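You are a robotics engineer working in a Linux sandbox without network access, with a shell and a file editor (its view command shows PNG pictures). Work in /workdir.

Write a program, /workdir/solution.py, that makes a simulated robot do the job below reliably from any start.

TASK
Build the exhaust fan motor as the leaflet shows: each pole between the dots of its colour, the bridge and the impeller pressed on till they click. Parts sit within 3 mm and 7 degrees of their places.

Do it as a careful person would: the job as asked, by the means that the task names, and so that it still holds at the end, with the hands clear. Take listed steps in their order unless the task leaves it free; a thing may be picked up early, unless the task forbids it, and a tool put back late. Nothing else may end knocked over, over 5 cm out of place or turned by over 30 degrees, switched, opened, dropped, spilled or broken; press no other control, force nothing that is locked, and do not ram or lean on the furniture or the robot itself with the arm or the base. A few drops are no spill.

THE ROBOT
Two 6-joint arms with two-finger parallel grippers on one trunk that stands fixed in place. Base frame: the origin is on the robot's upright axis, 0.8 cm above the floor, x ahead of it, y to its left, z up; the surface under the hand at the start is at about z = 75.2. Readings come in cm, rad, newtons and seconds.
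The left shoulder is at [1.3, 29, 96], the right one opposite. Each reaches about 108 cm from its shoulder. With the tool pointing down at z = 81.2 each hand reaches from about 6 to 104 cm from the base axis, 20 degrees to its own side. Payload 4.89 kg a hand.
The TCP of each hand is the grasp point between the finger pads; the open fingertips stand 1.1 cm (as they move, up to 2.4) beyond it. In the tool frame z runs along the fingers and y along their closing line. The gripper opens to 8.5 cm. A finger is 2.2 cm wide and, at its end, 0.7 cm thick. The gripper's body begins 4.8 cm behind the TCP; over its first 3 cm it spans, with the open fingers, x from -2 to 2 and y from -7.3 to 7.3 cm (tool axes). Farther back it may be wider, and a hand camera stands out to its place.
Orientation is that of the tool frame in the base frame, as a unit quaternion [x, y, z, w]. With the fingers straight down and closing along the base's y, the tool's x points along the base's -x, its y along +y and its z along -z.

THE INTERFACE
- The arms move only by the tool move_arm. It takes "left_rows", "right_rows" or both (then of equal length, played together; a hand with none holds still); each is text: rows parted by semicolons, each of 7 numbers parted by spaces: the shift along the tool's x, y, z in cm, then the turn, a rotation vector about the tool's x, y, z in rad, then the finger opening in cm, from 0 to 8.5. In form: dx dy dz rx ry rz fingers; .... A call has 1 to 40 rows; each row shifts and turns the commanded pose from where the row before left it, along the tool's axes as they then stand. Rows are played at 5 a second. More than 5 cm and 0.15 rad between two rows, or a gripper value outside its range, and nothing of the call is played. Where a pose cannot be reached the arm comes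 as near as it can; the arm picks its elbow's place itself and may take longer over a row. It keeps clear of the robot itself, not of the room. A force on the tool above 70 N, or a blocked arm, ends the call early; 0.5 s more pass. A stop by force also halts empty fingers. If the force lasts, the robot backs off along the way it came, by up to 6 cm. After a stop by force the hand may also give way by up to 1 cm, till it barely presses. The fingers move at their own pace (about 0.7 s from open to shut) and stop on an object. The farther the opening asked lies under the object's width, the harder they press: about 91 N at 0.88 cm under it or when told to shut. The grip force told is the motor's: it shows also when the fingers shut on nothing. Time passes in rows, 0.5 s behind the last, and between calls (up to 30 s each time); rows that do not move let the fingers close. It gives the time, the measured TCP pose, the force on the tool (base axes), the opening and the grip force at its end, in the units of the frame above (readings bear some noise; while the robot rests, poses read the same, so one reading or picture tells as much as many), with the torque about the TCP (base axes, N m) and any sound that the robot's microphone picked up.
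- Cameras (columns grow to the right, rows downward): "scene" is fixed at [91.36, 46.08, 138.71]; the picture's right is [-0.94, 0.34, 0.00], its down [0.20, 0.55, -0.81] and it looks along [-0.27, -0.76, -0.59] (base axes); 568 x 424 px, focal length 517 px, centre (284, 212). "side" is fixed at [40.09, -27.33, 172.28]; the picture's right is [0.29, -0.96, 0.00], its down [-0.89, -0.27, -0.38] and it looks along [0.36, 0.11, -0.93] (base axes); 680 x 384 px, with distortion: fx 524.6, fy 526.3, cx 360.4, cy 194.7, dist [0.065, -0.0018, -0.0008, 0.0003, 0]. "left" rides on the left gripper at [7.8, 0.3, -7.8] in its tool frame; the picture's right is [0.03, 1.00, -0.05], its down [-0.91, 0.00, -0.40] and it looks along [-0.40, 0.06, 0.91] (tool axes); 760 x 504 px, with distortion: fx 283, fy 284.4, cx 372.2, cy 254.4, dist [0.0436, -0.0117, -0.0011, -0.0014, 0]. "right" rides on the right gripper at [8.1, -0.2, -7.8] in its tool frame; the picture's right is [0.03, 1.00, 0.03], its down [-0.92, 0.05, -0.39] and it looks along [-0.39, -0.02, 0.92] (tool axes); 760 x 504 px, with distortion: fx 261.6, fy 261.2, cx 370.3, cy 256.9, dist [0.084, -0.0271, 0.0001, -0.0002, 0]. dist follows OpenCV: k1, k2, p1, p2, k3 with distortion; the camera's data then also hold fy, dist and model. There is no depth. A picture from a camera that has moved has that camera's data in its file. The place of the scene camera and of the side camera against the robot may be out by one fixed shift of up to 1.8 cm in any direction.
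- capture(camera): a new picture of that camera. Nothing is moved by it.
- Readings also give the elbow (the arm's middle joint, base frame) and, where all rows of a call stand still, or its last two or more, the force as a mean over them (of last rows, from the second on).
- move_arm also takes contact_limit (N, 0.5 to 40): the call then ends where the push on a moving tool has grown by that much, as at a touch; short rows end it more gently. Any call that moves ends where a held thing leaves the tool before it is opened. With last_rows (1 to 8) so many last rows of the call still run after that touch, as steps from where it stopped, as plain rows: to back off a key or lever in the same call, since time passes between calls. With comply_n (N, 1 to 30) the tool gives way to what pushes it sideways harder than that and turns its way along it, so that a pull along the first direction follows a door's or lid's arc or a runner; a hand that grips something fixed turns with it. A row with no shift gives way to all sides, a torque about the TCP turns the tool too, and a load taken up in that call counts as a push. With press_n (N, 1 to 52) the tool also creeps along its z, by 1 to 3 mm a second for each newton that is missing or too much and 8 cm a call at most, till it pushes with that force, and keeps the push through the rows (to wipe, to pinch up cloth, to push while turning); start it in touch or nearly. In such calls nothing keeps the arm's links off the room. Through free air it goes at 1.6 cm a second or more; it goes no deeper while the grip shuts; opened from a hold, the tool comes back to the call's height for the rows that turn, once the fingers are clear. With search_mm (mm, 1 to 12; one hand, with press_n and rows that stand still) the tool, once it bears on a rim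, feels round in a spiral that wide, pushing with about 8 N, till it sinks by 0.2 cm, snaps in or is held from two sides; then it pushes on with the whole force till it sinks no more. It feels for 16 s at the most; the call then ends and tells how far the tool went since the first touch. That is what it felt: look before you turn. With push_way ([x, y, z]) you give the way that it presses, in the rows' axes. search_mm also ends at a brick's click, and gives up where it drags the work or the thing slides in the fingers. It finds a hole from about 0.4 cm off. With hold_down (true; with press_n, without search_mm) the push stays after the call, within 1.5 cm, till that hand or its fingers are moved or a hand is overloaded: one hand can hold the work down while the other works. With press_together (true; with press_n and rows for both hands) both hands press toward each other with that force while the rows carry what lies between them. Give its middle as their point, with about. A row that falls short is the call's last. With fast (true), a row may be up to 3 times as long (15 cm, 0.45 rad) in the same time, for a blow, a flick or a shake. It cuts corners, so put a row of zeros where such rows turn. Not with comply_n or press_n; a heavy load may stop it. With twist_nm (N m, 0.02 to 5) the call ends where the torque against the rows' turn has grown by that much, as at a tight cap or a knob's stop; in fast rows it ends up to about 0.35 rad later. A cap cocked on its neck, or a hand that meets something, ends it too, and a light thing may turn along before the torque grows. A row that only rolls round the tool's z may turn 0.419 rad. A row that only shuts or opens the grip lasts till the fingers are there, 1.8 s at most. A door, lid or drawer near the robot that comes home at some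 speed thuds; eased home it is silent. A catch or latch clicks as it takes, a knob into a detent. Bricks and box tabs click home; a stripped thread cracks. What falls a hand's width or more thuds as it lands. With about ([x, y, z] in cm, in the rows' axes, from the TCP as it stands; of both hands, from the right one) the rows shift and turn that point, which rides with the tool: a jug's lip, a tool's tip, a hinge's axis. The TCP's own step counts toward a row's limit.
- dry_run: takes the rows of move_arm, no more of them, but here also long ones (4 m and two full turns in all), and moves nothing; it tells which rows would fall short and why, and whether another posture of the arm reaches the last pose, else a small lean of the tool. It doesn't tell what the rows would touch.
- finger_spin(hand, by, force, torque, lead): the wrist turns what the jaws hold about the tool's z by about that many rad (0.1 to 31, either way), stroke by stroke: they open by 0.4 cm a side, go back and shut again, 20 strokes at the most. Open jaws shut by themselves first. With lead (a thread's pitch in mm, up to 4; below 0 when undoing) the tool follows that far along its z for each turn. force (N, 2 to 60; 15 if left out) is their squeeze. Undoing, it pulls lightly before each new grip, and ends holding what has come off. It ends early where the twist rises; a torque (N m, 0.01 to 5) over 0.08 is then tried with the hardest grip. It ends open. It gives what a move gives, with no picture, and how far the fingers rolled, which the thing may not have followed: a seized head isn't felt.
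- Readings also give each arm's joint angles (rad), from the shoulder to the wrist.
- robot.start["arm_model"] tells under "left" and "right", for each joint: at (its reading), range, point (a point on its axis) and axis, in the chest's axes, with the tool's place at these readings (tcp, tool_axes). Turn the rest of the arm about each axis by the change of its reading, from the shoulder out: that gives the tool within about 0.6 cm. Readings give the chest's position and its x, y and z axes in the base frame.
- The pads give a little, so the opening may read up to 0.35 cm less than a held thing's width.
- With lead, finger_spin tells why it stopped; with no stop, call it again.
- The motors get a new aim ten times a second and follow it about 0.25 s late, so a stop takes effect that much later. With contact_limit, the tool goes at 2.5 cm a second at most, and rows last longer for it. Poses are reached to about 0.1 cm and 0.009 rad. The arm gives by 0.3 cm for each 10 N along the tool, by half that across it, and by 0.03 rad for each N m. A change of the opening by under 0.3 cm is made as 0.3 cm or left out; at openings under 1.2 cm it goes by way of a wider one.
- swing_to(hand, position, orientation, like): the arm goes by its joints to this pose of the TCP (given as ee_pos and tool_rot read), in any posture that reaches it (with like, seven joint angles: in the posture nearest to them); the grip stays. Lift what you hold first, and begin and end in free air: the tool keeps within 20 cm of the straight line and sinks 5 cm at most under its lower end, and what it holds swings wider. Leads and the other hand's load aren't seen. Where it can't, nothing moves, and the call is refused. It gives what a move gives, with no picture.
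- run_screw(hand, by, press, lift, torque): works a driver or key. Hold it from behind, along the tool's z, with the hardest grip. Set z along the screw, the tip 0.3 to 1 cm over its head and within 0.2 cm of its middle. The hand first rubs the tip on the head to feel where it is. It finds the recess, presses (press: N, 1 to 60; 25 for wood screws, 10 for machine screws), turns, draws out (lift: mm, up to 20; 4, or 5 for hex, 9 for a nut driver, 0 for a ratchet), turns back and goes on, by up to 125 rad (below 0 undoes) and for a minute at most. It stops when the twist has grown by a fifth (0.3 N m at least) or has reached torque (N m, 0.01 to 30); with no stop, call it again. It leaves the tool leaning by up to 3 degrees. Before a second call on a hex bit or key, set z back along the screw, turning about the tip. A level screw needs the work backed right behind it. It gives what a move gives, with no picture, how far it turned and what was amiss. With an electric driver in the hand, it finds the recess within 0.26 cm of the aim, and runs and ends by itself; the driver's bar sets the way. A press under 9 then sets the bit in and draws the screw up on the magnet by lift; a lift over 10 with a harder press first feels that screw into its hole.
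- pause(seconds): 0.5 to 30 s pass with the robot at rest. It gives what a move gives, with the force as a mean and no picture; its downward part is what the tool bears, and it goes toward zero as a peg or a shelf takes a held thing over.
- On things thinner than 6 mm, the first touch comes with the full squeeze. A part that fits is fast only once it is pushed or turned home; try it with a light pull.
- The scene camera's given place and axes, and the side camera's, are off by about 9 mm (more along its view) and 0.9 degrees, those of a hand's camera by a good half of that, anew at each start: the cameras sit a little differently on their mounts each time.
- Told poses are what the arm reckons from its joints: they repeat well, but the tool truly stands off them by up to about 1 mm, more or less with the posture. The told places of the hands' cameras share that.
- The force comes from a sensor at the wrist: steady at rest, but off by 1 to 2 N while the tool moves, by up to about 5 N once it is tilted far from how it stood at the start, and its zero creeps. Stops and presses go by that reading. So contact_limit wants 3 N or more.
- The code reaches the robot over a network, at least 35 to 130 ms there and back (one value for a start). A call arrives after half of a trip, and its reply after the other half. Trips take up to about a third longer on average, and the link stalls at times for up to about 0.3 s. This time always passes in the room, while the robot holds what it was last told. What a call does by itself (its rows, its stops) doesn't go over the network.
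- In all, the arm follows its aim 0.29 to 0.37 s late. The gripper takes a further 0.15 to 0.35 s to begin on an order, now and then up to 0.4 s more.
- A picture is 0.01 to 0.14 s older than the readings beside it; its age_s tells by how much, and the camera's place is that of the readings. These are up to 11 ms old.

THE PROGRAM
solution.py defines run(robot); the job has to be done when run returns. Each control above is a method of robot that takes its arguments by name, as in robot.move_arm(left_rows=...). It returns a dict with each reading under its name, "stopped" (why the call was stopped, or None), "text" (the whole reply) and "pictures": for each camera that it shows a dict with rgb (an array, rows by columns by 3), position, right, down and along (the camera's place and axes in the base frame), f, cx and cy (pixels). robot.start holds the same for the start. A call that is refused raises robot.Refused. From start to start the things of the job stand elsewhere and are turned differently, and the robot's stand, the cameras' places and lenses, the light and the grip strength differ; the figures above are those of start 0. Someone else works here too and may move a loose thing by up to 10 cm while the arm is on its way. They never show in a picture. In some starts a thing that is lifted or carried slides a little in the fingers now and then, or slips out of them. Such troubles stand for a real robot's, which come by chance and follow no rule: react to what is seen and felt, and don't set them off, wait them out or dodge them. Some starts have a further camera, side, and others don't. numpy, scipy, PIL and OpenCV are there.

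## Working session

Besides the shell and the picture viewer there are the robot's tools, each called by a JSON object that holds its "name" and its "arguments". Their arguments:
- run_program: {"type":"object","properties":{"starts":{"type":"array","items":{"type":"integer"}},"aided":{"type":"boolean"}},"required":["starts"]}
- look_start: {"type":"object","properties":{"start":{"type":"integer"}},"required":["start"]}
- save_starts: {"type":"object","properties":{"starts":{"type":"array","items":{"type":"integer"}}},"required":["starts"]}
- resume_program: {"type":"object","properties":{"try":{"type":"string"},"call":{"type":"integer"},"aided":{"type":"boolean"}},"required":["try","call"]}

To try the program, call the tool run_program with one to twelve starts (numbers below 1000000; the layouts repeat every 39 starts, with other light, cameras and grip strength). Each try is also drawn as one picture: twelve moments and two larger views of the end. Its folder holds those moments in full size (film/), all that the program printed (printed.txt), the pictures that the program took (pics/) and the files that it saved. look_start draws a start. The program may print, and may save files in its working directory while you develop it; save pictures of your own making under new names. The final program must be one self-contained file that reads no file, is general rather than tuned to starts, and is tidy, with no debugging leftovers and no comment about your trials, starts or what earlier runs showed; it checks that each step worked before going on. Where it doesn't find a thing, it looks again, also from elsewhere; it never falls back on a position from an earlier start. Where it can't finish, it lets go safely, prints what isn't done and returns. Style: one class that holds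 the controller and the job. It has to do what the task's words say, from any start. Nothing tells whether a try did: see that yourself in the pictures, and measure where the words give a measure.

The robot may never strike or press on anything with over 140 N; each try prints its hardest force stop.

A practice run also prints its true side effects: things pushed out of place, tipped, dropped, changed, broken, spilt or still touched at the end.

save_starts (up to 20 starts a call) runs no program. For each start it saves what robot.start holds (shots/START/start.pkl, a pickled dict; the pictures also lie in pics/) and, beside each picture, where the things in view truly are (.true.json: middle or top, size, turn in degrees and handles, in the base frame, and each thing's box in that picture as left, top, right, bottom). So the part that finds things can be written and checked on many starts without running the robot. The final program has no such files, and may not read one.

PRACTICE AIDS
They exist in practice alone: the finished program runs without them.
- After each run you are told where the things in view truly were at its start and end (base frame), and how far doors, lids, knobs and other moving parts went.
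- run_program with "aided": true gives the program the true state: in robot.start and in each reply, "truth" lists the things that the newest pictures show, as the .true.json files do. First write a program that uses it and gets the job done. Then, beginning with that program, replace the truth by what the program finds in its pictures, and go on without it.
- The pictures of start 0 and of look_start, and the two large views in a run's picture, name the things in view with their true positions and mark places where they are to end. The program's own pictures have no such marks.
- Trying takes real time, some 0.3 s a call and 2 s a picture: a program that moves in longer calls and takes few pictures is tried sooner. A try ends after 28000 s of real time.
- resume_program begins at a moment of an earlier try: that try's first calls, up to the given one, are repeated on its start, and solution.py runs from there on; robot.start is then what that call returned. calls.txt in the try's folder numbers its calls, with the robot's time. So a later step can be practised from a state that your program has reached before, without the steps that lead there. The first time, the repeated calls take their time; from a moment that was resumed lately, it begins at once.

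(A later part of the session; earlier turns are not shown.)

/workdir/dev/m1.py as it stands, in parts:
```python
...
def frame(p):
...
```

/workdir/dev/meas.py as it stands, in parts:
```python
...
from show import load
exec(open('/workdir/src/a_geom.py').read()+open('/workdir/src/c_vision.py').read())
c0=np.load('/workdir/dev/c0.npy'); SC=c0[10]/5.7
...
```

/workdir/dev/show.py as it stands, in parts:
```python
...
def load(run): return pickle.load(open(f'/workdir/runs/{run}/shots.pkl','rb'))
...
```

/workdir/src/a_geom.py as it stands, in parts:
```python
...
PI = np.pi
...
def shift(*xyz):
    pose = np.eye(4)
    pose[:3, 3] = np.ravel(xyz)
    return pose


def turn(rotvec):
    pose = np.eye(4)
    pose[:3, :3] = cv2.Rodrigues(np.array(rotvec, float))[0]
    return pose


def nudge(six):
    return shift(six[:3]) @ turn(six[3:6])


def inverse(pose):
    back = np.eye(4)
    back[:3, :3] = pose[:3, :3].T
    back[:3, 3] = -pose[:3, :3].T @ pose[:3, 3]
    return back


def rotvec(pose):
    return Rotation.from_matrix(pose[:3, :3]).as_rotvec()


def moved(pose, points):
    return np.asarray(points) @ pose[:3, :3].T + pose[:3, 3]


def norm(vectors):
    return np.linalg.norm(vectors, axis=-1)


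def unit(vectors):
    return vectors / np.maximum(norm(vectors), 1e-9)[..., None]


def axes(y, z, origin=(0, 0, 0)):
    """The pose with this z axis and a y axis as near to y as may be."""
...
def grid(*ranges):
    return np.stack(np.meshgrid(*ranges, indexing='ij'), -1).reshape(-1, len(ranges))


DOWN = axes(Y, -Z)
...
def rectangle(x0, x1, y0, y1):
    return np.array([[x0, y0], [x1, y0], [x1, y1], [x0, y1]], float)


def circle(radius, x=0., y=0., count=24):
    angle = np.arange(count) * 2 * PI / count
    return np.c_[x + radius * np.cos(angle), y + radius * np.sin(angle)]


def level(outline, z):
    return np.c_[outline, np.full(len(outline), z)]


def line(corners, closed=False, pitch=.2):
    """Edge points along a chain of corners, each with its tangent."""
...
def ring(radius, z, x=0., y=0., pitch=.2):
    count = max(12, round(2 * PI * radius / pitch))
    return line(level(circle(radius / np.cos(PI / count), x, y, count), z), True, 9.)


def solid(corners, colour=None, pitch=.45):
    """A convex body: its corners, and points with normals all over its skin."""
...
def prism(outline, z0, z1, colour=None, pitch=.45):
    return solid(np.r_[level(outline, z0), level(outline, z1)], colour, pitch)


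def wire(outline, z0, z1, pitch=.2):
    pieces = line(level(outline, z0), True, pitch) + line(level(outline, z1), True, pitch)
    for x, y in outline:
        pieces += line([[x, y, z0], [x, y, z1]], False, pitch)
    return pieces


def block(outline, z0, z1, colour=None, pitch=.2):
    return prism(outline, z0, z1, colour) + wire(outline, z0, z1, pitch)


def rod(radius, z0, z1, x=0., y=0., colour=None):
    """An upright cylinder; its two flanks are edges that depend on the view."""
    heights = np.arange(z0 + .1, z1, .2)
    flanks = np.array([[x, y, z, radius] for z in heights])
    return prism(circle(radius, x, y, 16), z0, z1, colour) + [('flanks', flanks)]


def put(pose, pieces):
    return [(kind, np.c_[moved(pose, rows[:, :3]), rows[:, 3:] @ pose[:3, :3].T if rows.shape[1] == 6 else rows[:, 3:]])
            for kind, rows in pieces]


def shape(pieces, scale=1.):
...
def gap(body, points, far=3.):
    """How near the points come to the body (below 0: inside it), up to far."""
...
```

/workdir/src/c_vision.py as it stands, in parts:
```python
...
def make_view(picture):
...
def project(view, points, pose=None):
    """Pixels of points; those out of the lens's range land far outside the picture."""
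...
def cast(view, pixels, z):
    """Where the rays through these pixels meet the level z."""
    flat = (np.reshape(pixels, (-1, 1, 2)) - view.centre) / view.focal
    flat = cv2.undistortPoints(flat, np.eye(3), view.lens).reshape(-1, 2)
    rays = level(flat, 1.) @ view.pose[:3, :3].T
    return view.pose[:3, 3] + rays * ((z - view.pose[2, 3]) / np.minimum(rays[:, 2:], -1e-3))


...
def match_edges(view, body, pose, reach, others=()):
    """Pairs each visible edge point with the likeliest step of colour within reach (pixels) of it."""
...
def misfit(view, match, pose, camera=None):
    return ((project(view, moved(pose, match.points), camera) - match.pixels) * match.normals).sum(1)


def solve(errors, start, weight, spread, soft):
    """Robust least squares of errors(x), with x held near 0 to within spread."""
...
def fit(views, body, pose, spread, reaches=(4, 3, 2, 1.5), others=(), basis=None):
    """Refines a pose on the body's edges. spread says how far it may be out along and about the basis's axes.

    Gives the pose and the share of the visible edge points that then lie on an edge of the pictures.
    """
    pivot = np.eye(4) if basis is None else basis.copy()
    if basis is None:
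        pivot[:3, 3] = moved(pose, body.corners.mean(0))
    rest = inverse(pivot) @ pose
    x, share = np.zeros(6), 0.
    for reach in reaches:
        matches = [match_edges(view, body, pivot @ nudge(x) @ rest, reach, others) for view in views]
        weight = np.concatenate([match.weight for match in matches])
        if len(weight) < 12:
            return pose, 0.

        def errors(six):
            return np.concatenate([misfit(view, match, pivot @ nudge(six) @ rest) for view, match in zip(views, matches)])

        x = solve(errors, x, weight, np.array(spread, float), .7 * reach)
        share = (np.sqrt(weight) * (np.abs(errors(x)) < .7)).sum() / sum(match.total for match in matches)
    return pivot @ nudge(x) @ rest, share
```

View /workdir/pics/m.png

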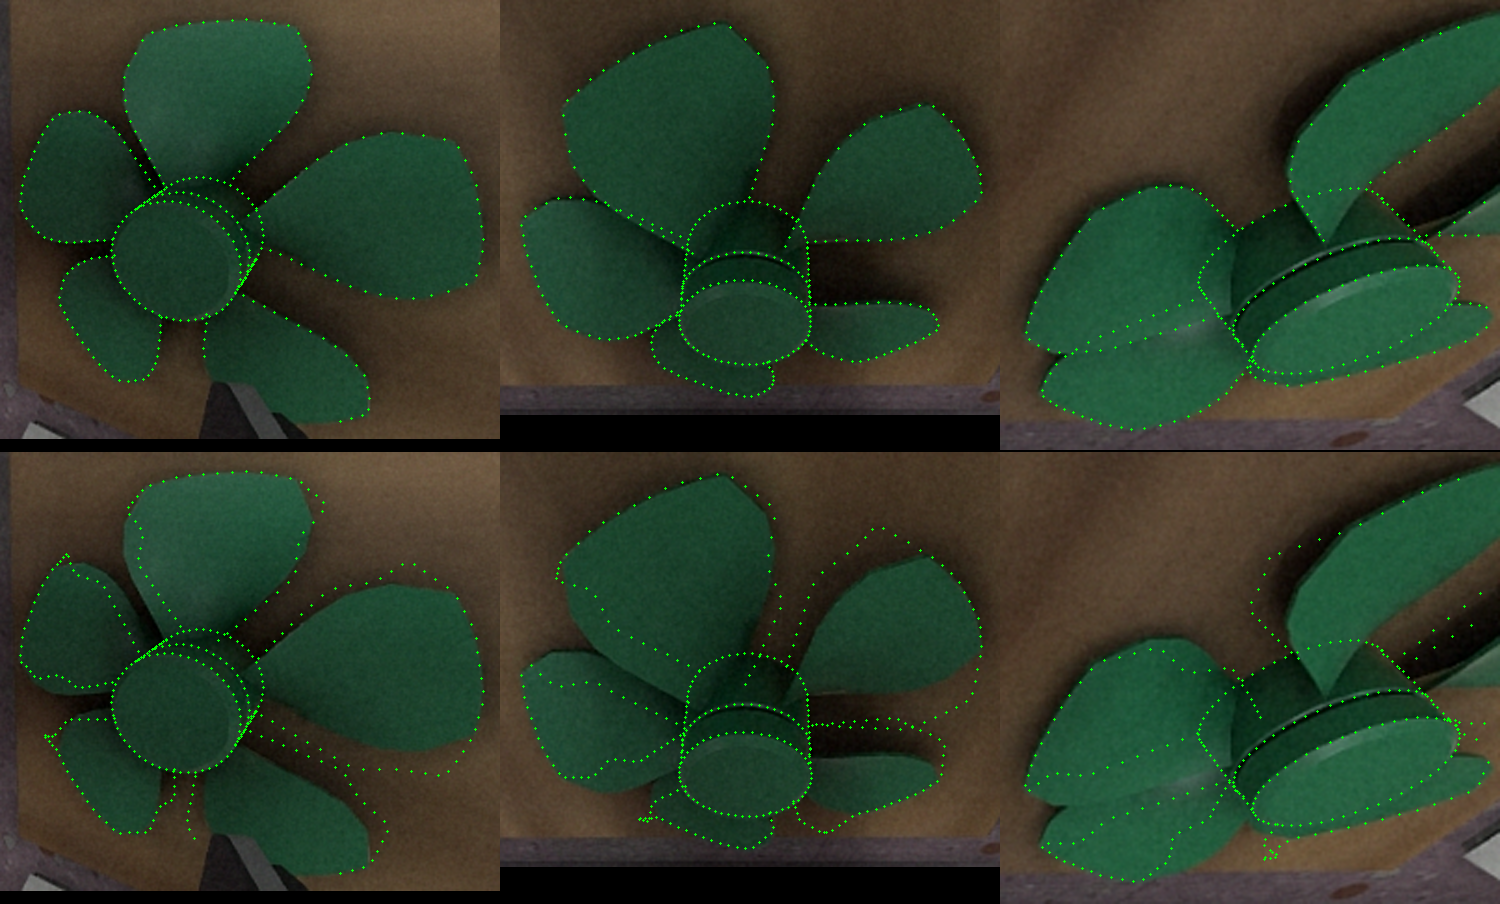

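```bash
cd /workdir/src; cat > b_parts.py <<'E'


# ------------------------------------------------- the kit and the station
# The station's axes: origin under the frame's middle on the board's top, x toward the leaflet, y to the left.

RIM, FLOOR, POST_TOP, POST_OFFSET, BOARD_THICKNESS = 4., 1.2, 6.6, 7.8, .9
SLOTS = [turn(Z * (PI / 4 + k * PI / 2)) for k in range(4)]
POCKETS = [turn(Z * k * PI / 2) for k in range(4)]
DOTS = np.vstack([moved(slot, [[5.7, -2.2, RIM], [5.7, 2.2, RIM]]) for slot in SLOTS])
BOARD = rectangle(-9.2, 15.8, -25, 25)
WALL = -28.5


def frame_pieces():
    side = line(level([[4.8, -4.8], [4.8, -.55], [5.95, -.97], [5.95, .97], [4.8, .55], [4.8, 4.8]], RIM), pitch=.25)
    side += line(level([[6.6, -5.6], [6.6, 5.6], [5.6, 6.6]], RIM), pitch=.4) + prism(rectangle(5.95, 6.6, -2, 2), FLOOR, RIM)
    half = np.array([[4.8, .55], [6.6, 1.2], [6.6, 5.6], [6.1, 6.1], [4.8, 4.8]])
    for sign in (1, -1):
        side += ring(.505, RIM + .01, 5.7, sign * 2.2) + prism(half * [1, sign], FLOOR, RIM, pitch=.6)
    collar = rectangle(3.25, 6.15, -.55, .55)
    pocket = line(level(rectangle(3.55, 5.85, -.24, .24), 2.4), True, .4) + line(level(collar, 2.4), True, .4)
    pocket += prism(collar, FLOOR, 2.4)
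    pieces = ring(1.16, 1.85) + ring(9., 1., pitch=.6) + prism(circle(8.9), 0, FLOOR - .15, pitch=.7) + prism(circle(1.15), 1, 1.85)
    for slot, place in zip(SLOTS, POCKETS):
        pieces += put(slot, side) + put(place, pocket)
    for y in (-POST_OFFSET, POST_OFFSET):
        pieces += rod(.6, RIM, POST_TOP, 0, y) + ring(.6, POST_TOP, 0, y) + rod(.3, POST_TOP, 7.5, 0, y)
    return pieces


def pole_pieces(colour):
    pieces = block(np.array([[.89, -.43], [2.2, -.9], [2.2, .9], [.89, .43]]), .5, 2.8, 'steel')
    across = np.linspace(-1.38, 1.38, 8)
    shoe = np.r_[[[-.89, -1.38]], np.c_[np.sqrt(2.35 ** 2 - across ** 2) - 3.7, across], [[-.89, 1.38]]]
    pieces += line(level(shoe, .5)) + line(level(shoe, 2.8))
    coil = np.r_[grid([-.6, .6], [-1.33, 1.33], [.5, 3.55]), grid([-.6, .6], [-1., 1.], [.15, 3.88])]
    pieces += solid(coil, 'copper')
    for sign in (1, -1):
        pieces += block(rectangle(sign * .71, sign * .89, -1.49, 1.49), 0, 4, colour)
        pieces += line([[-1.8, sign * 1.38, .5], [-1.8, sign * 1.38, 2.8]])
        pieces += prism(np.array([[-.89, 0], [-1.25, 0], [-1.77, 1.38], [-.89, 1.38]]) * [1, sign], .5, 2.8, 'steel')
        for x in (-.12, .12):
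            pieces += line([[x, sign * 1.42, .7], [x, sign * 1.42, 3.3]], pitch=.3)
            pieces += line([[x, -.9, 2 + sign * 1.96], [x, .9, 2 + sign * 1.96]], pitch=.3)
    return pieces


def separator_pieces():
    return block(rectangle(-1.1, 1.1, -.19, .19), 0, 5, 'cream', .15)


def rotor_pieces():
    pieces = rod(.5, 0, 1.3) + rod(2.19, 1.35, 3.35, colour='steel') + rod(.495, 3.35, 7.85) + rod(.345, 7.85, 9.7)
    return pieces + ring(.5, 0) + ring(2.19, 1.35) + ring(2.17, 3.35) + ring(.5, 3.4) + ring(.5, 7.85) + ring(.3, 9.72)


def bridge_pieces():
    pieces = wire(rectangle(-1.29, 1.29, -8.8, 8.8), 0, .58, .25) + rod(1.24, .58, 1.55, colour='brass')
    for y in (-8.8, -4.4, 0, 4.4):
        pieces += prism(rectangle(-1.29, 1.29, max(y - .1, -8.8), y + 4.4), 0, .58, 'slate')
    pieces += ring(1.24, .58) + ring(1.24, 1.55) + ring(.55, 1.57) + ring(.55, 0)
    for y, z in grid([-POST_OFFSET, POST_OFFSET], [0, .58]):
        pieces += ring(.35, z, 0, y, .12)
    return pieces


def impeller_pieces():
    edge = np.array([[1.7, .66, .73], [2.6, 1.28, .69], [3.6, 1.96, .63], [4.5, 2.21, .55],
                     [5.15, 2.04, .45], [5.76, 1.68, .35], [5.98, .8, .17]])
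    upper, lower = edge + .9 * Z, edge * [1, -1, -1] + .9 * Z
    blade = line(np.r_[upper, lower[::-1]], pitch=.3)
    for span in (slice(0, 2), slice(1, 4), slice(3, 7)):
        sheet = np.r_[upper[span], lower[span]]
        blade += solid(np.r_[sheet + .02 * Z, sheet - .02 * Z], 'green', .55)
    pieces = rod(1.7, 0, 2.76, colour='green') + ring(1.7, 0) + ring(1.71, 1.86) + ring(1.7, 2.76)
    for k in range(5):
        pieces += put(turn(Z * k * 2 * PI / 5), blade)
    return pieces


def grip(axis, width, spots, face, cost=0., squeeze=.55):
    """A way to hold a part: the closing line, spots for the pads' ends and the face that the pads should cover."""
    return Record(axis=np.array(axis, float), width=width, spots=np.array(spots, float), face=face, cost=cost, squeeze=squeeze)


def make_kinds(scale):
    """The parts. A seat is a pose in the frame; entry is how far above it the part first meets the work."""
    def span(low, high):
        return np.linspace(low, high, round((high - low) / .1) + 1)

    def spokes(count):
        return [[np.cos(angle), np.sin(angle), 0] for angle in np.arange(count) * PI / count]

    def kind(name, pieces, balance, folds, seats, entry, grips, round_seat=False, clicks=False):
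        for hold in grips:
            hold.width, hold.spots, hold.face = hold.width * scale, hold.spots * scale, hold.face * scale
        return Record(name=name, body=shape(pieces, scale), balance=np.array(balance) * scale, folds=folds, grips=grips,
                      seats=[way @ shift(np.array(place) * scale) for way, place in seats], entry=entry * scale,
                      round_seat=round_seat, clicks=clicks)

    middle = np.eye(4)
    kinds = [kind(f'{colour} pole', pole_pieces(colour), [.1, 0, 1.9], 1, [(slot, [3.7, 0, FLOOR]) for slot in SLOTS], 2.3,
                  [grip(X, 1.8, [[0, 0, 3.]], grid([0], span(-1.5, 1.5), span(2.9, 4))),
                   grip(Y, 3., [[0, 0, 2.9], [0, 0, 2.], [0, 0, 1.1]], grid(span(-.9, .9), [0], span(0, 4)), .2),
                   grip(X, 3.55, [[.42, 0, 1.6]], grid([0], span(-.9, .9), span(.5, 2.8)), 3.)])
             for colour in ('red', 'blue')]
    kinds.append(kind('separator', separator_pieces(), [0, 0, 2.5], 2, [(pocket, [4.7, 0, FLOOR]) for pocket in POCKETS], 1.2,
                      [grip(Y, .4, [[0, 0, 3.9]], grid(span(-1.1, 1.1), [0], span(2, 5))),
                       grip(X, 2.2, [[0, 0, 3.9], [0, 0, 4.5]], grid([0], span(-.2, .2), span(2, 5)), 1.5, .3)]))
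    kinds.append(kind('rotor', rotor_pieces(), [0, 0, 2.7], 0, [(middle, [0, 0, .6])], 2.1,
                      [grip(axis, 1., [[0, 0, 5.4]], grid([0], [0], span(3.5, 7.8)), 0, .9) for axis in spokes(6)], True))
    kinds.append(kind('bridge', bridge_pieces(), [0, 0, .4], 2, [(middle, [0, 0, POST_TOP])], 3.8,
                      [grip(X, 2.6, [[0, 0, -.1]], grid([0], span(-2, 2), span(0, .6)), 0, .9),
                       grip(Y, 2.5, [[0, 0, .75]], grid([0], [0], span(.6, 1.6)), 3., .9)], False, True))
    kinds.append(kind('impeller', impeller_pieces(), [0, 0, 1.2], 5, [(middle, [0, 0, 8.5])], 1.9,
                      [grip(axis, 3.4, [[0, 0, 1.8]], grid([0], [0], span(0, 2.8)), 0, .7) for axis in spokes(12)], True, True))
    return {each.name: each for each in kinds}


def holder_pieces():
    """The wooden holders on the board."""
    pieces = prism(circle(2.2, -4.8, -15.5), 0, 1.4)
    for y in (12., 15.4, 18.8, 22.2):
        pieces += prism(rectangle(11, 14, y - .6, y + .6), 0, 1.4)
    for y in (-6.8, 2.8):
        pieces += prism(rectangle(12.1, 15.1, y - .4, y + .4), 0, .8)
    return pieces


def room_shape(scale):
    """Board, bench, wall, leaflet and the space taken by the neighbouring machine."""
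    leaflet = np.r_[grid([17.7, 60], [-26, 18], [-1]), grid([36.5, 60], [-26, 18], [30])]
    boxes = [(BOARD * scale, -20, 0), (rectangle(-45, 60, -40, 90), -20, -BOARD_THICKNESS * scale),
             (rectangle(-90, 60, -60, WALL), -20, 120), (rectangle(-8, 60, 28.5, 90), -20, 4),
             (rectangle(-2, 60, 34.5, 90), -20, 16)]
    return shape([('solid', leaflet)] + [('solid', np.r_[level(plan, z0), level(plan, z1)]) for plan, z0, z1 in boxes])


def fingertip(opening):
    """How far the fingertips stand beyond the TCP."""
    return float(np.interp(opening, [0, 1.5, 3, 5, 7, 8.5], [2.35, 2.35, 2.28, 2.05, 1.6, 1.08]))


def hand_shape(opening):
    tip, half = fingertip(opening), opening / 2
    pieces = [np.r_[level(circle(4.2, count=12), -30), level(circle(4.2, count=12), -7.5)], grid([-2, 2], [-4, 4], [-8, -4.8]),
              grid([6.8, 11.2], [-2, 2], [-11.5, -8.6]), grid([-6.5, -3], [-2.5, 2.5], [-13.5, -8])]
    for sign in (1, -1):
        link = np.r_[grid([-2, 2], [half + .2, half + 3.2], [tip - 4.2, tip - 6]), grid([-2, 2], [1, half / 2 + 5.3], [-8])]
        finger = [grid([-1.1, 1.1], [half, half + .75], [tip - 3.8, tip]),
                  grid([-.9, .9], [half + .3, half + 1.35], [tip - 4.5, tip - .9]), link]
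        pieces += [corners * [1, sign, 1] for corners in finger]
    return shape([('solid', corners.astype(float)) for corners in pieces])
E
python3 - <<'E'
import re
s=open('c_vision.py').read()
s=s.replace("x = solve(errors, x, weight, np.array(spread, float), .7 * reach)","x = solve(errors, x, weight * 25 * len(views) / len(weight), np.array(spread, float), .7 * reach)")
s+='''

def dot_blobs(view):
    """The middles of the compact red and blue patches of a picture, each with 0 for red or 1 for blue."""
    red, green, blue = np.log(cv2.GaussianBlur(view.image, (0, 0), .8) + 12).transpose(2, 0, 1)
    found = []
    for colour, mask in enumerate(((red - green > .42) & (green - blue < .45 * (red - green)),
                                   (blue - green > .25) & (blue - red > .4))):
        _, _, boxes, middles = cv2.connectedComponentsWithStats(mask.astype(np.uint8))
        found += [[*middle, colour] for (_, _, width, height, area), middle in zip(boxes[1:], middles[1:])
                  if 8 < area < 900 and area > .55 * width * height and max(width, height) < 2.2 * min(width, height)]
    return np.reshape(found, (-1, 3))


def find_dots(view, z):
    """The frame's ring of dots, taken to lie at the level z: its pose, its seeming scale and the dots' pixels."""
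    blobs = dot_blobs(view)
    if len(blobs) < 5:
        return None
    places = cast(view, blobs[:, :2], z) @ [1, 1j, 0]
    model = DOTS @ [1, 1j, 0]
    best = None
    for first, second, other in grid(range(len(blobs)), range(len(blobs)), [3, 4, 5]):
        factor = (places[second] - places[first]) / (model[other] - model[0])
        if not .8 < abs(factor) < 1.2:
            continue
        middle = places[first] - factor * model[0]
        factor /= 1j ** round(np.angle(factor) / (PI / 2))
        distances = np.abs((middle + factor * model)[:, None] - places)
        near = np.flatnonzero(distances.min(1) < .45)
        merit = (1 - distances.min(1)[near]).sum()
        if len(near) >= 6 and (best is None or merit > best.merit):
            mates = blobs[distances.argmin(1)[near]]
            best = Record(merit=merit, scale=abs(factor), which=near, pixels=mates[:, :2], colours=mates[:, 2],
                          pose=shift(middle.real, middle.imag, z - RIM * abs(factor)) @ turn(Z * np.angle(factor)))
    return best
'''
open('c_vision.py','w').write(s)
E
cat > d_job.py <<'E'


# ---------------------------------------------------------------- the job

class Trouble(Exception):
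    """A step did not work."""


class MotorBuilder:
    def __init__(self, robot):
        self.robot = robot
        self.state = robot.start
        self.aim = self.tool()
        self.opening = 8.5
        self.sounds = ''
        joints = np.array(robot.start['arm_model']['right']['point']) + robot.start['chest position']
        self.shoulder = joints[0]
        self.brackets = []
        self.mount = np.eye(4)
        self.hands = {}
        self.station = self.frame = self.load = None
        self.parts = []

    # ---- the arm

    def tool(self):
        pose = shift(self.state['right_ee_pos'])
        pose[:3, :3] = Rotation.from_quat(self.state['right_tool_rot']).as_matrix()
        return pose

    def hand(self, opening=None):
        opening = round(self.opening if opening is None else opening, 1)
        if opening not in self.hands:
            self.hands[opening] = hand_shape(opening)
        return self.hands[opening]

    def posture(self, tool):
        """The forearm's far end for a tool pose, and the wrist's roll."""
        wrist = moved(tool, -24.2 * Z)
        out = wrist - self.shoulder
        heading = np.arctan2(out[1], out[0]) - np.arcsin(13.4 / max(norm(out[:2]), 14))
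        side = np.array([-np.sin(heading), np.cos(heading), 0])
        ahead = unit(np.cross(tool[:3, 2], side))
        return wrist - 10 * ahead - 13.4 * side, np.arctan2(ahead @ tool[:3, 1], -ahead @ tool[:3, 0])

    def reachable(self, tool, spare=0.):
        """Whether the arm gets there with its forearm off the wall."""
        end, roll = self.posture(tool)
        off_wall = self.station is None or moved(inverse(self.station), end)[1] > WALL + 6.5 + spare
        return off_wall and 22 < norm(end - self.shoulder) < 81.2 - spare and abs(roll) < 2.9 - .2 * spare

    def path(self, start, end, step=4.):
        """Poses from start to end on a straight line, the wrist rolling the way that its joint allows."""
        first, last = self.posture(start)[1], self.posture(end)[1]
        sweep = abs(last - first) + 1.5 * norm(end[:3, 2] - start[:3, 2]) + norm(end[:2, 3] - start[:2, 3]) / 60
        count = int(max(norm(end[:3, 3] - start[:3, 3]) / step, sweep / .13)) + 1
        poses = []
        for share in np.arange(1, count + 1) / count:
            blend = start + share * (end - start)
            pose = axes(Y, blend[:3, 2], blend[:3, 3])
            poses.append(pose @ turn(Z * (first + share * (last - first) - self.posture(pose)[1])))
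        return poses

    def play(self, poses, **options):
        """Moves through the poses; gives why the arm stopped early, or None."""
        for begin in range(0, len(poses), 40):
            rows, before = [], self.aim
            for pose in poses[begin:begin + 40]:
                step = inverse(before) @ pose
                rows.append(' '.join(f'{value:.5f}' for value in (*step[:3, 3], *rotvec(step), self.opening)))
                before = pose
            try:
                self.state = self.robot.move_arm(right_rows=';'.join(rows), **options)
            except self.robot.Refused as refusal:
                raise Trouble(f'the arm refused a move: {refusal}')
            self.sounds += self.state['text']
            gave_way = self.state['stopped'] or 'press_n' in options or 'comply_n' in options
            self.aim = self.tool() if gave_way else before
            if self.state['stopped']:
                return self.state['stopped']
        return None

    def move(self, *goals, step=4.):
        poses = [self.aim]
        for goal in goals:
            poses += self.path(poses[-1], goal, step)
        stopped = self.play(poses[1:] + poses[-1:])
        if stopped:
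            raise Trouble(stopped)

    def feel(self, goal, step, limit=5.):
        """Moves toward the goal till something is touched; tells whether it was."""
        return bool(self.play(self.path(self.aim, goal, step), contact_limit=limit))

    def fingers(self, opening, steps=1):
        for each in np.linspace(self.opening, np.clip(opening, 0, 8.5), steps + 1)[1:]:
            self.opening = float(each)
            self.play([self.aim] * 2)

    def lowest(self, tool):
        """The height of the lowest point of the hand and its load."""
        corners = self.hand().corners
        if self.load:
            corners = np.r_[corners, moved(self.load.hold, self.load.kind.body.corners)]
        return moved(tool, corners)[:, 2].min()

    def travel(self, goal):
        """Goes up, across over all that stands on the way, and down to the goal."""
        cloud = self.cloud()
        across = [self.aim] + self.path(self.aim, goal)
        height = self.station[2, 3] + 6.5
        for pose in across:
            height = max(height, cloud[norm(cloud[:, :2] - pose[:2, 3]) < 11, 2].max(initial=0) + 1.2)
        rise = max(height - self.lowest(pose) + pose[2, 3] for pose in across)
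        start, end = (shift(Z * max(rise - pose[2, 3], 0)) @ pose for pose in (self.aim, goal))
        for pull in (0, 3, 6, 10):
            middle = self.path(start, end, 2.)
            middle = shift(self.station[:3, :3] @ [-pull, pull, 0]) @ middle[len(middle) // 2]
            if all(self.reachable(pose, -.4) for pose in self.path(start, middle) + self.path(middle, end)[:-1]):
                break
        self.move(start, middle, end, goal)

    # ---- what stands where

    def bodies(self, but=None):
        return [(self.frame_body, self.frame)] + [(part.kind.body, part.pose) for part in self.parts
                                                  if part is not but and part is not self.load]

    def cloud(self, but=None):
        bodies = self.bodies(but) + [(self.holders, self.station)]
        return np.vstack([moved(pose, np.r_[body.skin, body.edges[:, :3]]) for body, pose in bodies])

    def clearance(self, tool, opening, cloud):
        hand = self.hand(opening)
        return gap(hand, moved(inverse(tool), cloud), 1.), gap(self.room, moved(inverse(self.station) @ tool, hand.corners))

    # ---- the camera

    def snap(self):
        view = make_view(self.robot.capture(camera='right')['pictures']['right'])
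        self.brackets.append(inverse(self.tool()) @ view.told)
        mean = np.median(self.brackets, 0)
        bracket = axes(mean[:3, 1], mean[:3, 2], mean[:3, 3])
        view.pose, view.tool = view.told @ self.mount, view.told @ inverse(bracket)
        fingers = Record(solids=self.hand(self.state['right_grip_width']).solids[4:])
        view.screens = [(fingers, inverse(bracket))]
        return view

    def viewpoint(self, target, distance, heading, tilt, lean=0.):
        """The tool pose that looks at the target; the camera stands on the side opposite to the heading."""
        tool = turn(-lean * X) @ turn(Z * heading) @ turn(Y * tilt) @ DOWN
        bracket = self.brackets[0]
        return shift(target - moved(tool @ bracket, distance * Z)) @ tool

    def look(self, target, distance, heading=0., tilt=0.):
        """A picture of the target, from as near the asked side as the wall and the things allow."""
        cloud = self.cloud()
        for extra, back, lean in sorted(grid([0, 3, 6, 10], [0, .2, .4], [0, .15, .3, .45, .6, .75]).tolist(),
                                        key=lambda change: np.dot(change, [.1, 1.2, 1])):
            tool = self.viewpoint(target, distance + extra, heading, tilt, lean)
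            tool = shift(target) @ turn(-back * Y) @ shift(-target) @ tool
            if self.reachable(tool, 1.) and self.lowest(tool) > self.station[2, 3] + 6:
                things, room = self.clearance(tool, self.opening, cloud)
                if things >= 1 and room > 2:
                    self.travel(tool)
                    return self.snap()
        raise Trouble('there is no free place to look from')

    def find_frame(self):
        """Finds the frame's dots from afar, and stands the camera over them."""
        self.snap()
        for x, y in ((60, -27), (68, -27), (54, -22), (72, -20)):
            self.move(shift(x, y, 104) @ turn(-.1 * Y) @ DOWN)
            dots = find_dots(self.snap(), 80.7)
            if dots:
                return dots
        raise Trouble('the motor frame was not found')

    def calibrate(self):
        """Measures the frame, the kit's scale and how the camera truly sits, from views all round the frame."""
        dots = self.find_frame()
        self.station = guess = dots.pose
        views, sightings = [], []
        for distance, heading, tilt in ((21, 0, -.35), (21, 1.9, 0), (20, 0, .4), (21, -1.9, 0), (23, -.8, -.2)):
            self.move(self.viewpoint(moved(guess, RIM * Z), distance, heading, tilt))
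            views.append(self.snap())
            found = find_dots(views[-1], 80.7)
            if found:
                sightings.append((views[-1], found))
        if len(sightings) < 3:
            raise Trouble('the dots on the frame were not made out')

        def placed(x):
            return guess @ nudge(x[6:12]) @ np.diag([1 + x[12]] * 3 + [1])

        def dot_errors(x):
            errors = [project(view, moved(placed(x), DOTS[found.which]), view.told @ nudge(x)) - found.pixels
                      for view, found in sightings]
            return np.r_[np.concatenate(errors).ravel(), .3 * x / spread]

        spread = np.array([.5, .5, .5, .02, .02, .02, 5, 5, 5, .002, .002, .2, .1])
        x = least_squares(dot_errors, np.zeros(13), loss='soft_l1', f_scale=.5).x
        body = shape(frame_pieces())
        for reach in (2.5, 1.5, 1.5):
            for view in views:
                view.pose = view.told @ nudge(x)
            sized = shape(frame_pieces(), 1 + x[12])
            matches = [match_edges(view, sized, guess @ nudge(x[6:12]), reach) for view in views]
            for match in matches:
                match.points /= 1 + x[12]
            x = solve(lambda y: np.concatenate([misfit(view, match, placed(y), view.told @ nudge(y))
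                                                for view, match in zip(views, matches)]),
                      x, .05 * np.concatenate([match.weight for match in matches]), spread, .7 * reach)
        self.mount, self.frame, self.scale = nudge(x), guess @ nudge(x[6:12]), 1 + x[12]
        self.station = axes(self.frame[:3, 1], Z, self.frame[:3, 3])
        self.frame_body, self.holders = shape(frame_pieces(), self.scale), shape(holder_pieces(), self.scale)
        self.room, self.kinds = room_shape(self.scale), make_kinds(self.scale)
        votes = np.zeros(4)
        for view, found in sightings:
            np.add.at(votes, found.which // 2, found.colours - .5)
        self.slot_colours = ['blue' if vote > 0 else 'red' for vote in votes]
        for view in views:
            view.pose = view.told @ self.mount
        return views

    # ---- choosing a grip

    def holds(self, part):
        """Tool poses that could grip the part as it lies, the handiest first."""
        found = []
        offsets = grid([0, -.4, .4, -.8, .8], [0.], [0, -.25, .25, -.5, .5])
        for way in part.kind.grips:
            across = part.pose[:3, :3] @ way.axis
            if abs(across[2]) > .65:
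                continue
            inward = unit(across * across[2] - Z)
            for sign, lean in grid([1, -1], np.radians([0, 8, -8, 16, -16, 22, -22, 28, -28, 36, -36, 45, -45, 54, -54])):
                facing = axes(sign * across, inward) @ turn(Y * lean)
                for spot in moved(part.pose, way.spots):
                    face = (moved(part.pose, way.face) - spot) @ facing[:3, :3] - offsets[:, None]
                    covered = (np.abs(face[..., 0]) < 1.05) & (face[..., 2] < -.05) & (face[..., 2] > -3.6)
                    for offset, points, under in zip(offsets, face, covered):
                        extent = norm(points[under][:, ::2].std(0)) if under.sum() > 3 else 0
                        if extent > .14:
                            cost = way.cost + 2 * abs(lean) + .5 / extent + .6 * norm(offset) + 2 * abs(across[2])
                            tool = shift(spot) @ facing @ shift(offset - fingertip(way.width) * Z)
                            found.append(Record(cost=cost, tool=tool, way=way, out=-inward))
        return sorted(found, key=lambda hold: hold.cost)

    def choose_grip(self, part, goals):
        """The best grip that both takes the part and sets it at one of the goals; None if there is none."""
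        cloud, body = self.cloud(part), part.kind.body
        own = moved(part.pose, np.r_[body.skin, body.edges[:, :3]])
        near_start = cloud[norm(cloud - part.pose[:3, 3]) < 16]
        near_goal = cloud[norm(cloud - goals[0].pose[:3, 3]) < 22]

        def crowding(tool, opening, points, out, heights):
            things, room = np.min([self.clearance(shift(out * height) @ tool, opening, points) for height in heights], 0)
            return np.inf if min(things, room) < .04 else 12 * max(.45 - things, 0) ** 2 / .45

        def free(tool, out):
            return self.reachable(tool, .6) and self.reachable(shift(6 * out) @ tool)

        best = Record(cost=np.inf)
        for hold in self.holds(part):
            if hold.cost > best.cost - .3:
                break
            if not free(hold.tool, hold.out) or gap(self.hand(hold.way.width + .3), moved(inverse(hold.tool), own), 1.) < .06:
                continue
            ends = [(goal, goal.pose @ inverse(part.pose) @ hold.tool) for goal in goals]
            ends = [(goal.cost + .15 * abs(self.posture(end)[1]) + 2 * (1 + end[2, 2]), goal, end) for goal, end in ends
                    if end[2, 2] < -.55 and free(end, Z)]
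            if not ends:
                continue
            cost, opening = min((crowding(hold.tool, hold.way.width + play, near_start, hold.out, (0, 1.5)) + price,
                                 hold.way.width + play) for play, price in ((1.2, 0), (.6, .3)))
            cost += hold.cost + .15 * abs(self.posture(hold.tool)[1])
            for price, goal, end in sorted(ends, key=lambda entry: entry[0]):
                if cost + price < best.cost:
                    total = cost + price + crowding(end, hold.way.width + .5, near_goal, Z, (0,))
                    if total < best.cost:
                        best = Record(cost=total, tool=hold.tool, way=hold.way, out=hold.out, opening=opening, goal=goal)
        return best if best.cost < np.inf else None

    def open_seats(self, kind):
        """The numbers of the seats that still wait for a part of this kind."""
        taken = [part.seat for part in self.parts if part.kind is kind]
        return [seat for seat in range(len(kind.seats)) if seat not in taken
                and ('pole' not in kind.name or self.slot_colours[seat] in kind.name)]

    def seat_goals(self, kind):
        count = 12 if kind.round_seat else kind.folds
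        return [Record(seat=seat, local=local, pose=self.frame @ local, cost=0.) for seat in self.open_seats(kind)
                for local in (kind.seats[seat] @ turn(Z * k * 2 * PI / count) for k in range(count))]
E
cat > z_exp.py <<'E'

import pickle, time
np.set_printoptions(precision=3, suppress=True, linewidth=200)
def six(T): return np.r_[T[:3,3],rotvec(T)].round(3)
NAMES={'red wound pole':'red pole','blue wound pole':'blue pole','fibre separator':'separator','cage rotor':'rotor','bearing bridge':'bridge','green impeller':'impeller'}
class Dev(MotorBuilder):
    n=0; tag=''
    def play(s,poses,**o):
        r=super().play(poses,**o); s.n+=1; st=s.state
        extra=[l for l in st['text'].split('\n') if not l.startswith(('left','right_','right joints','chest','clock','truth'))]
        if o or r or extra: print(f'  #{s.n}',o,'at',st['right_ee_pos'],'F',st['right_ft_force'],'M',st['right_moment'],'g',st['right_grip_width'],st['right_grip_force'],str(extra)[:330].replace('the force on the tool changed by as much as was asked; the commanded pose now lies on the row\'s line, as far along as the tool got','CONTACT'))
        return r
    def snap(s):
        v=super().snap(); s.n+=1; v.n=s.n
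        d={k:x for k,x in vars(v).items() if k not in('image','maps')}; d['image']=v.image.astype(np.uint8); d['tag']=s.tag
        pickle.dump(d,open(f'v{s.n:04d}.pkl','wb')); return v
def run(robot):
    s=Dev(robot)
    robot.move_arm(left_rows=';'.join(['2 4 -1 0 0 0 8.5']*5)); s.n+=1
    views=s.calibrate()
    print('mount',six(s.mount),'frame',six(s.frame),s.scale,s.slot_colours)
    for t in robot.start['truth']:
        if t['name'] in NAMES:
            k=s.kinds[NAMES[t['name']]]; T=shift(*t['centre'][:2],s.station[2,3])@turn(Z*np.radians(t['yaw']))
            if 'pole' in k.name: T=T@shift(-.43,0,0)
            if k.name=='rotor': T=T@shift(0,0,-.9*s.scale)
            if k.name=='bridge': T=T@shift(0,0,.8*s.scale)@turn(Z*PI/2)
            if k.name=='impeller': T=T@shift(-.2,0,0)
            s.parts.append(Record(kind=k,pose=T,seat=None))
    order=['blue pole','red pole','separator','rotor','bridge','impeller']
    for part in sorted(s.parts,key=lambda p:order.index(p.kind.name)):
        k=part.kind; print('=====',k.name,s.n); c=moved(part.pose,k.balance)
        s.tag=k.name
        s.opening=6.
        vs=[s.look(c,15,-.7,.1),s.look(c,15,.7,.1)]
        P,sh=fit(vs,k.body,part.pose,[.3,.3,.03,.003,.003,.05],others=s.bodies(part)); print('fit',six(inverse(part.pose)@P),sh); part.pose=P
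        if sh<.3: continue
        t=time.time(); g=s.choose_grip(part,s.seat_goals(k)); print('plan',time.time()-t)
        if g is None: print('no grip'); continue
        print('grip',g.cost,g.way.axis,g.opening,six(inverse(part.pose)@g.tool@inverse(DOWN)),g.goal.seat)
        s.opening=g.opening
        up=moved(part.pose,k.body.corners)[:,2].max()+1-s.lowest(g.tool)
        s.travel(shift(up*g.out)@g.tool); v=s.snap()
        P,sh=fit([v],k.body,part.pose,[.1,.1,.02,.003,.003,.02],others=s.bodies(part)); print('refit',six(inverse(part.pose)@P),sh)
        tool=P@inverse(part.pose)@g.tool; part.pose=P
        s.feel(tool,.5)
        s.fingers(g.way.width-g.way.squeeze,2)
        print('closed',s.state['right_grip_width'],s.state['right_grip_force'],g.way.width,s.state['right_ft_force'])
        v=s.snap(); P,sh=fit([v],k.body,part.pose,[.1,.1,.02,.02,.02,.03],others=s.bodies(part)); print('gripped',six(inverse(part.pose)@P),sh)
        part.hold=inverse(v.tool)@P; s.load=part; print('hold',six(inverse(part.hold)@inverse(DOWN)))
        s.move(shift(1.5*g.out)@s.aim,step=.6)
        s.travel(shift(Z*(k.entry+.8))@s.frame@g.goal.local@inverse(part.hold)); v=s.snap()
        print('carried',s.state['right_grip_width'],s.state['right_grip_force'],s.state['right_ft_force'])
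        for sp in([.3,.1,.3,.03,.1,.03],[.1,.05,.02,.02,.02,.02]):
            P,sh=fit([v],k.body,v.tool@part.hold,sp,others=s.bodies(part),basis=v.tool@shift(0,0,1.8)); print('inhand',six(inverse(v.tool@part.hold)@P),sh)
        part.hold=inverse(v.tool)@P
        F,sh=fit([v],s.frame_body,s.frame,[.1,.1,.05,.002,.002,.005],others=s.bodies(part)[1:]+[(k.body,P)]); print('frame',six(inverse(s.frame)@F),sh)
        seat=F@g.goal.local
        def err(): return six(inverse(seat)@s.tool()@part.hold)
        s.move(shift(Z*(k.entry+.3))@seat@inverse(part.hold)); print('hover',err())
        end=shift(-.3*Z)@seat@inverse(part.hold)
        s.feel(end,.15); print('down',err())
        if err()[2]>.5:
            s.play([s.aim]*2,press_n=10,search_mm=3,push_way=list(-s.aim[2,:3])); print('searched',err())
        if k.clicks:
            for f in(15,30,50):
                s.play([s.aim]*6,press_n=f,push_way=list(-s.aim[2,:3])); print('pressed',err())
        part.pose=s.tool()@part.hold
        s.fingers(g.way.width+.5); s.load=None; part.seat=g.goal.seat
        s.move(shift(6*Z)@s.aim,step=1.5); v=s.snap()
        P,sh=fit([v],k.body,part.pose,[.2,.2,.2,.05,.05,.05],others=s.bodies(part)); print('seated',six(inverse(seat)@P),sh); part.pose=P
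    s.travel(shift(55,-25,100)@DOWN)
E
cat > /workdir/mk.sh <<'E'
#!/bin/bash
cd /workdir/src; cat a_geom.py b_parts.py c_vision.py d_job.py "$@" > ../solution.py; python3 -m py_compile ../solution.py
E
chmod +x /workdir/mk.sh; /workdir/mk.sh z_exp.py
```

```text
(no output)
```

{"name": "run_program", "arguments": {"starts": [4], "aided": true}}

```text
start 4: the program ran to its end; ended at 382 s after 206 calls; force stops 0; side effects: none; picture: runs/005_start4/film.png
truly, at the start (base frame, cm): red wound pole middle [62.3, -23.2, 78.7], turned -62.0 degrees; fibre separator middle [79.9, -11.5, 79.2], turned -174.0 degrees; blue wound pole middle [74.3, -12.9, 78.7], turned 90.0 degrees; fibre separator middle [80.3, -15.1, 79.2], turned -174.0 degrees; red wound pole middle [73.5, -19.2, 78.7], turned 100.0 degrees; fibre separator middle [79.7, -17.2, 79.2], turned -158.0 degrees; blue wound pole middle [60.3, -15.7, 78.7], turned -105.0 degrees; fibre separator middle [81.1, -22.4, 79.2], turned -174.0 degrees; cage rotor middle [56.3, -42.6, 80.7], turned -149.0 degrees; bearing bridge middle [84.0, -35.9, 78.3], turned -84.0 degrees; green impeller middle [78.6, -52.7, 78.2], turned -174.0 degrees; right emergency stop head middle [63.9, -2.1, 78.1], turned to -0.0 degrees (shut 0.0, open 45.0); right emergency stop middle [63.9, -2.1, 77.7], slid to -0.0 (shut 0.0, open 0.5); right start button middle [61.1, 0.4, 76.7], slid to -0.0 (shut 0.0, open 0.4); rusty wound stator middle [69.6, 2.3, 81.8], turned -152.0 degrees; right pause button middle [61.3, -5.4, 76.7], slid to -0.0 (shut 0.0, open 0.4)
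truly, at the end (base frame, cm): red wound pole middle [73.3, -37.9, 79.9], turned -40.0 degrees; fibre separator middle [69.4, -30.6, 80.4], turned 96.0 degrees; blue wound pole middle [72.8, -32.1, 79.9], turned 52.0 degrees; fibre separator middle [74.8, -34.7, 80.4], turned -174.0 degrees; red wound pole middle [66.6, -32.7, 79.9], turned 142.0 degrees; fibre separator middle [80.4, -19.3, 77.9], turned -164.0 degrees; blue wound pole middle [67.3, -38.7, 79.9], turned -128.0 degrees; fibre separator middle [70.5, -40.2, 80.4], turned 96.0 degrees; cage rotor middle [70.0, -35.4, 82.2], turned -53.0 degrees; bearing bridge middle [70.0, -35.4, 84.2], turned -84.0 degrees; green impeller middle [70.0, -35.6, 86.9], turned -85.0 degrees; motor frame middle [70.0, -35.4, 80.5], turned -84.0 degrees; right pause button middle [61.3, -5.4, 76.7], slid to -0.0 (shut 0.0, open 0.4); exhaust fan board middle [73.2, -35.0, 76.9], turned -84.0 degrees; wound stator middle [65.7, 32.5, 89.8], turned 138.0 degrees; right emergency stop head middle [63.9, -2.1, 78.1], turned to -0.0 degrees (shut 0.0, open 45.0)
truly, parts that move: right emergency stop head turns from 0 (shut) to 45 (open) degrees: -0 at the start, -0 to -0 on the way, -0 at the end; right emergency stop slides from 0 (shut) to 5 (open) mm: -0 at the start, -0 to -0 on the way, -0 at the end; right start button slides from 0 (shut) to 4 (open) mm: -0 at the start, -0 to -0 on the way, -0 at the end; right pause button slides from 0 (shut) to 4 (open) mm: -0 at the start, -0 to -0 on the way, -0 at the end
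63 -0.006 -0.005  0.002]
seated [-0.001  0.016 -0.08  -0.003 -0.003  0.003] 0.8195165
===== impeller 183
fit [ 0.039 -0.048 -0.029 -0.    -0.     0.005] 0.71097076
plan 0.3034088611602783
grip 2.3437227890473484 [1. 0. 0.] 4.59008139734637 [ 0.    -0.548  3.703  0.219 -0.219  1.56 ] 0
refit [ 0.034 -0.148 -0.014  0.     0.     0.004] 0.41938302
  #190 {'contact_limit': 5.0} at [78.51, -52.05, 80.28] F [-0.4, 0.6, 0.8] M [-0.06, -0.04, 0.02] g 4.61 0.4 ["stopped in row 3 (right hand): CONTACT"]
closed 3.48 40.9 3.3900813973463695 [-1.0, 0.2, 3.6]
gripped [ 0.179  0.058  0.003 -0.005 -0.007  0.018] 0.5121295
hold [ 0.001 -0.563  3.692  0.215 -0.223  1.537]
carried 3.48 41.0 [-0.4, 0.0, -0.7]
inhand [ 0.088  0.19  -0.161 -0.005 -0.015 -0.022] 0.73583853
inhand [ 0.011 -0.001 -0.001 -0.002 -0.002 -0.003] 0.5670337
frame [ 0.066 -0.032  0.007  0.     0.     0.   ] 0.8816061
hover [ 0.032 -0.011  2.293 -0.001  0.003 -0.006]
  #198 {'contact_limit': 5.0} at [69.41, -35.41, 90.72] F [-0.7, 0.2, -0.6] M [0.01, -0.03, 0.02] g 3.48 41.1 ["stopped in row 6 (right hand): CONTACT"]
down [-0.023 -0.063  1.752 -0.003  0.003 -0.006]
  #199 {'press_n': 10, 'search_mm': 3, 'push_way': [np.float64(0.275752659167183), np.float64(-0.0027284801884913373), np.float64(0.9612247533007503)]} at [69.27, -35.42, 89.1] F [-1.3, 0.6, 0.2] M [-0.02, -0.1, 0.0] g 3.48 40.7 ['the right tool went since the first touch: [-0.14, -0.03, -0.14]', 'heard: snap', 'stopped in row 2 (right hand): it sank and bears again, or is held from two sides; the commanded pose is now the measured one']
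searched [-0.061 -0.127  0.145  0.018  0.011 -0.005]
  #200 {'press_n': 15, 'push_way': [np.float64(0.29535771316352843), np.float64(-0.01179095060539612), np.float64(0.9553139770560419)]} at [69.26, -35.43, 89.09] F [-3.8, 0.3, 15.5] M [0.07, -0.05, 0.02] g 3.48 40.4 []
pressed [-0.05  -0.108  0.14   0.026  0.011 -0.005]
  #201 {'press_n': 30, 'push_way': [np.float64(0.30318756116647083), np.float64(-0.011455767010032801), np.float64(0.952862040463434)]} at [69.3, -35.43, 89.08] F [-6.6, 0.6, 29.3] M [0.05, -0.1, 0.01] g 3.48 41.1 []
pressed [-0.036 -0.04   0.135  0.034  0.008 -0.003]
  #202 {'press_n': 50, 'push_way': [np.float64(0.3106274110051768), np.float64(-0.008834522595990485), np.float64(0.9504906957686237)]} at [69.3, -35.42, 89.05] F [-10.5, 0.3, 49.9] M [0.14, -0.28, 0.03] g 3.48 40.8 []
pressed [-0.05   0.014  0.115  0.048  0.009 -0.003]
seated [ 0.018  0.026  0.111  0.     0.003 -0.024] 0.836729
```

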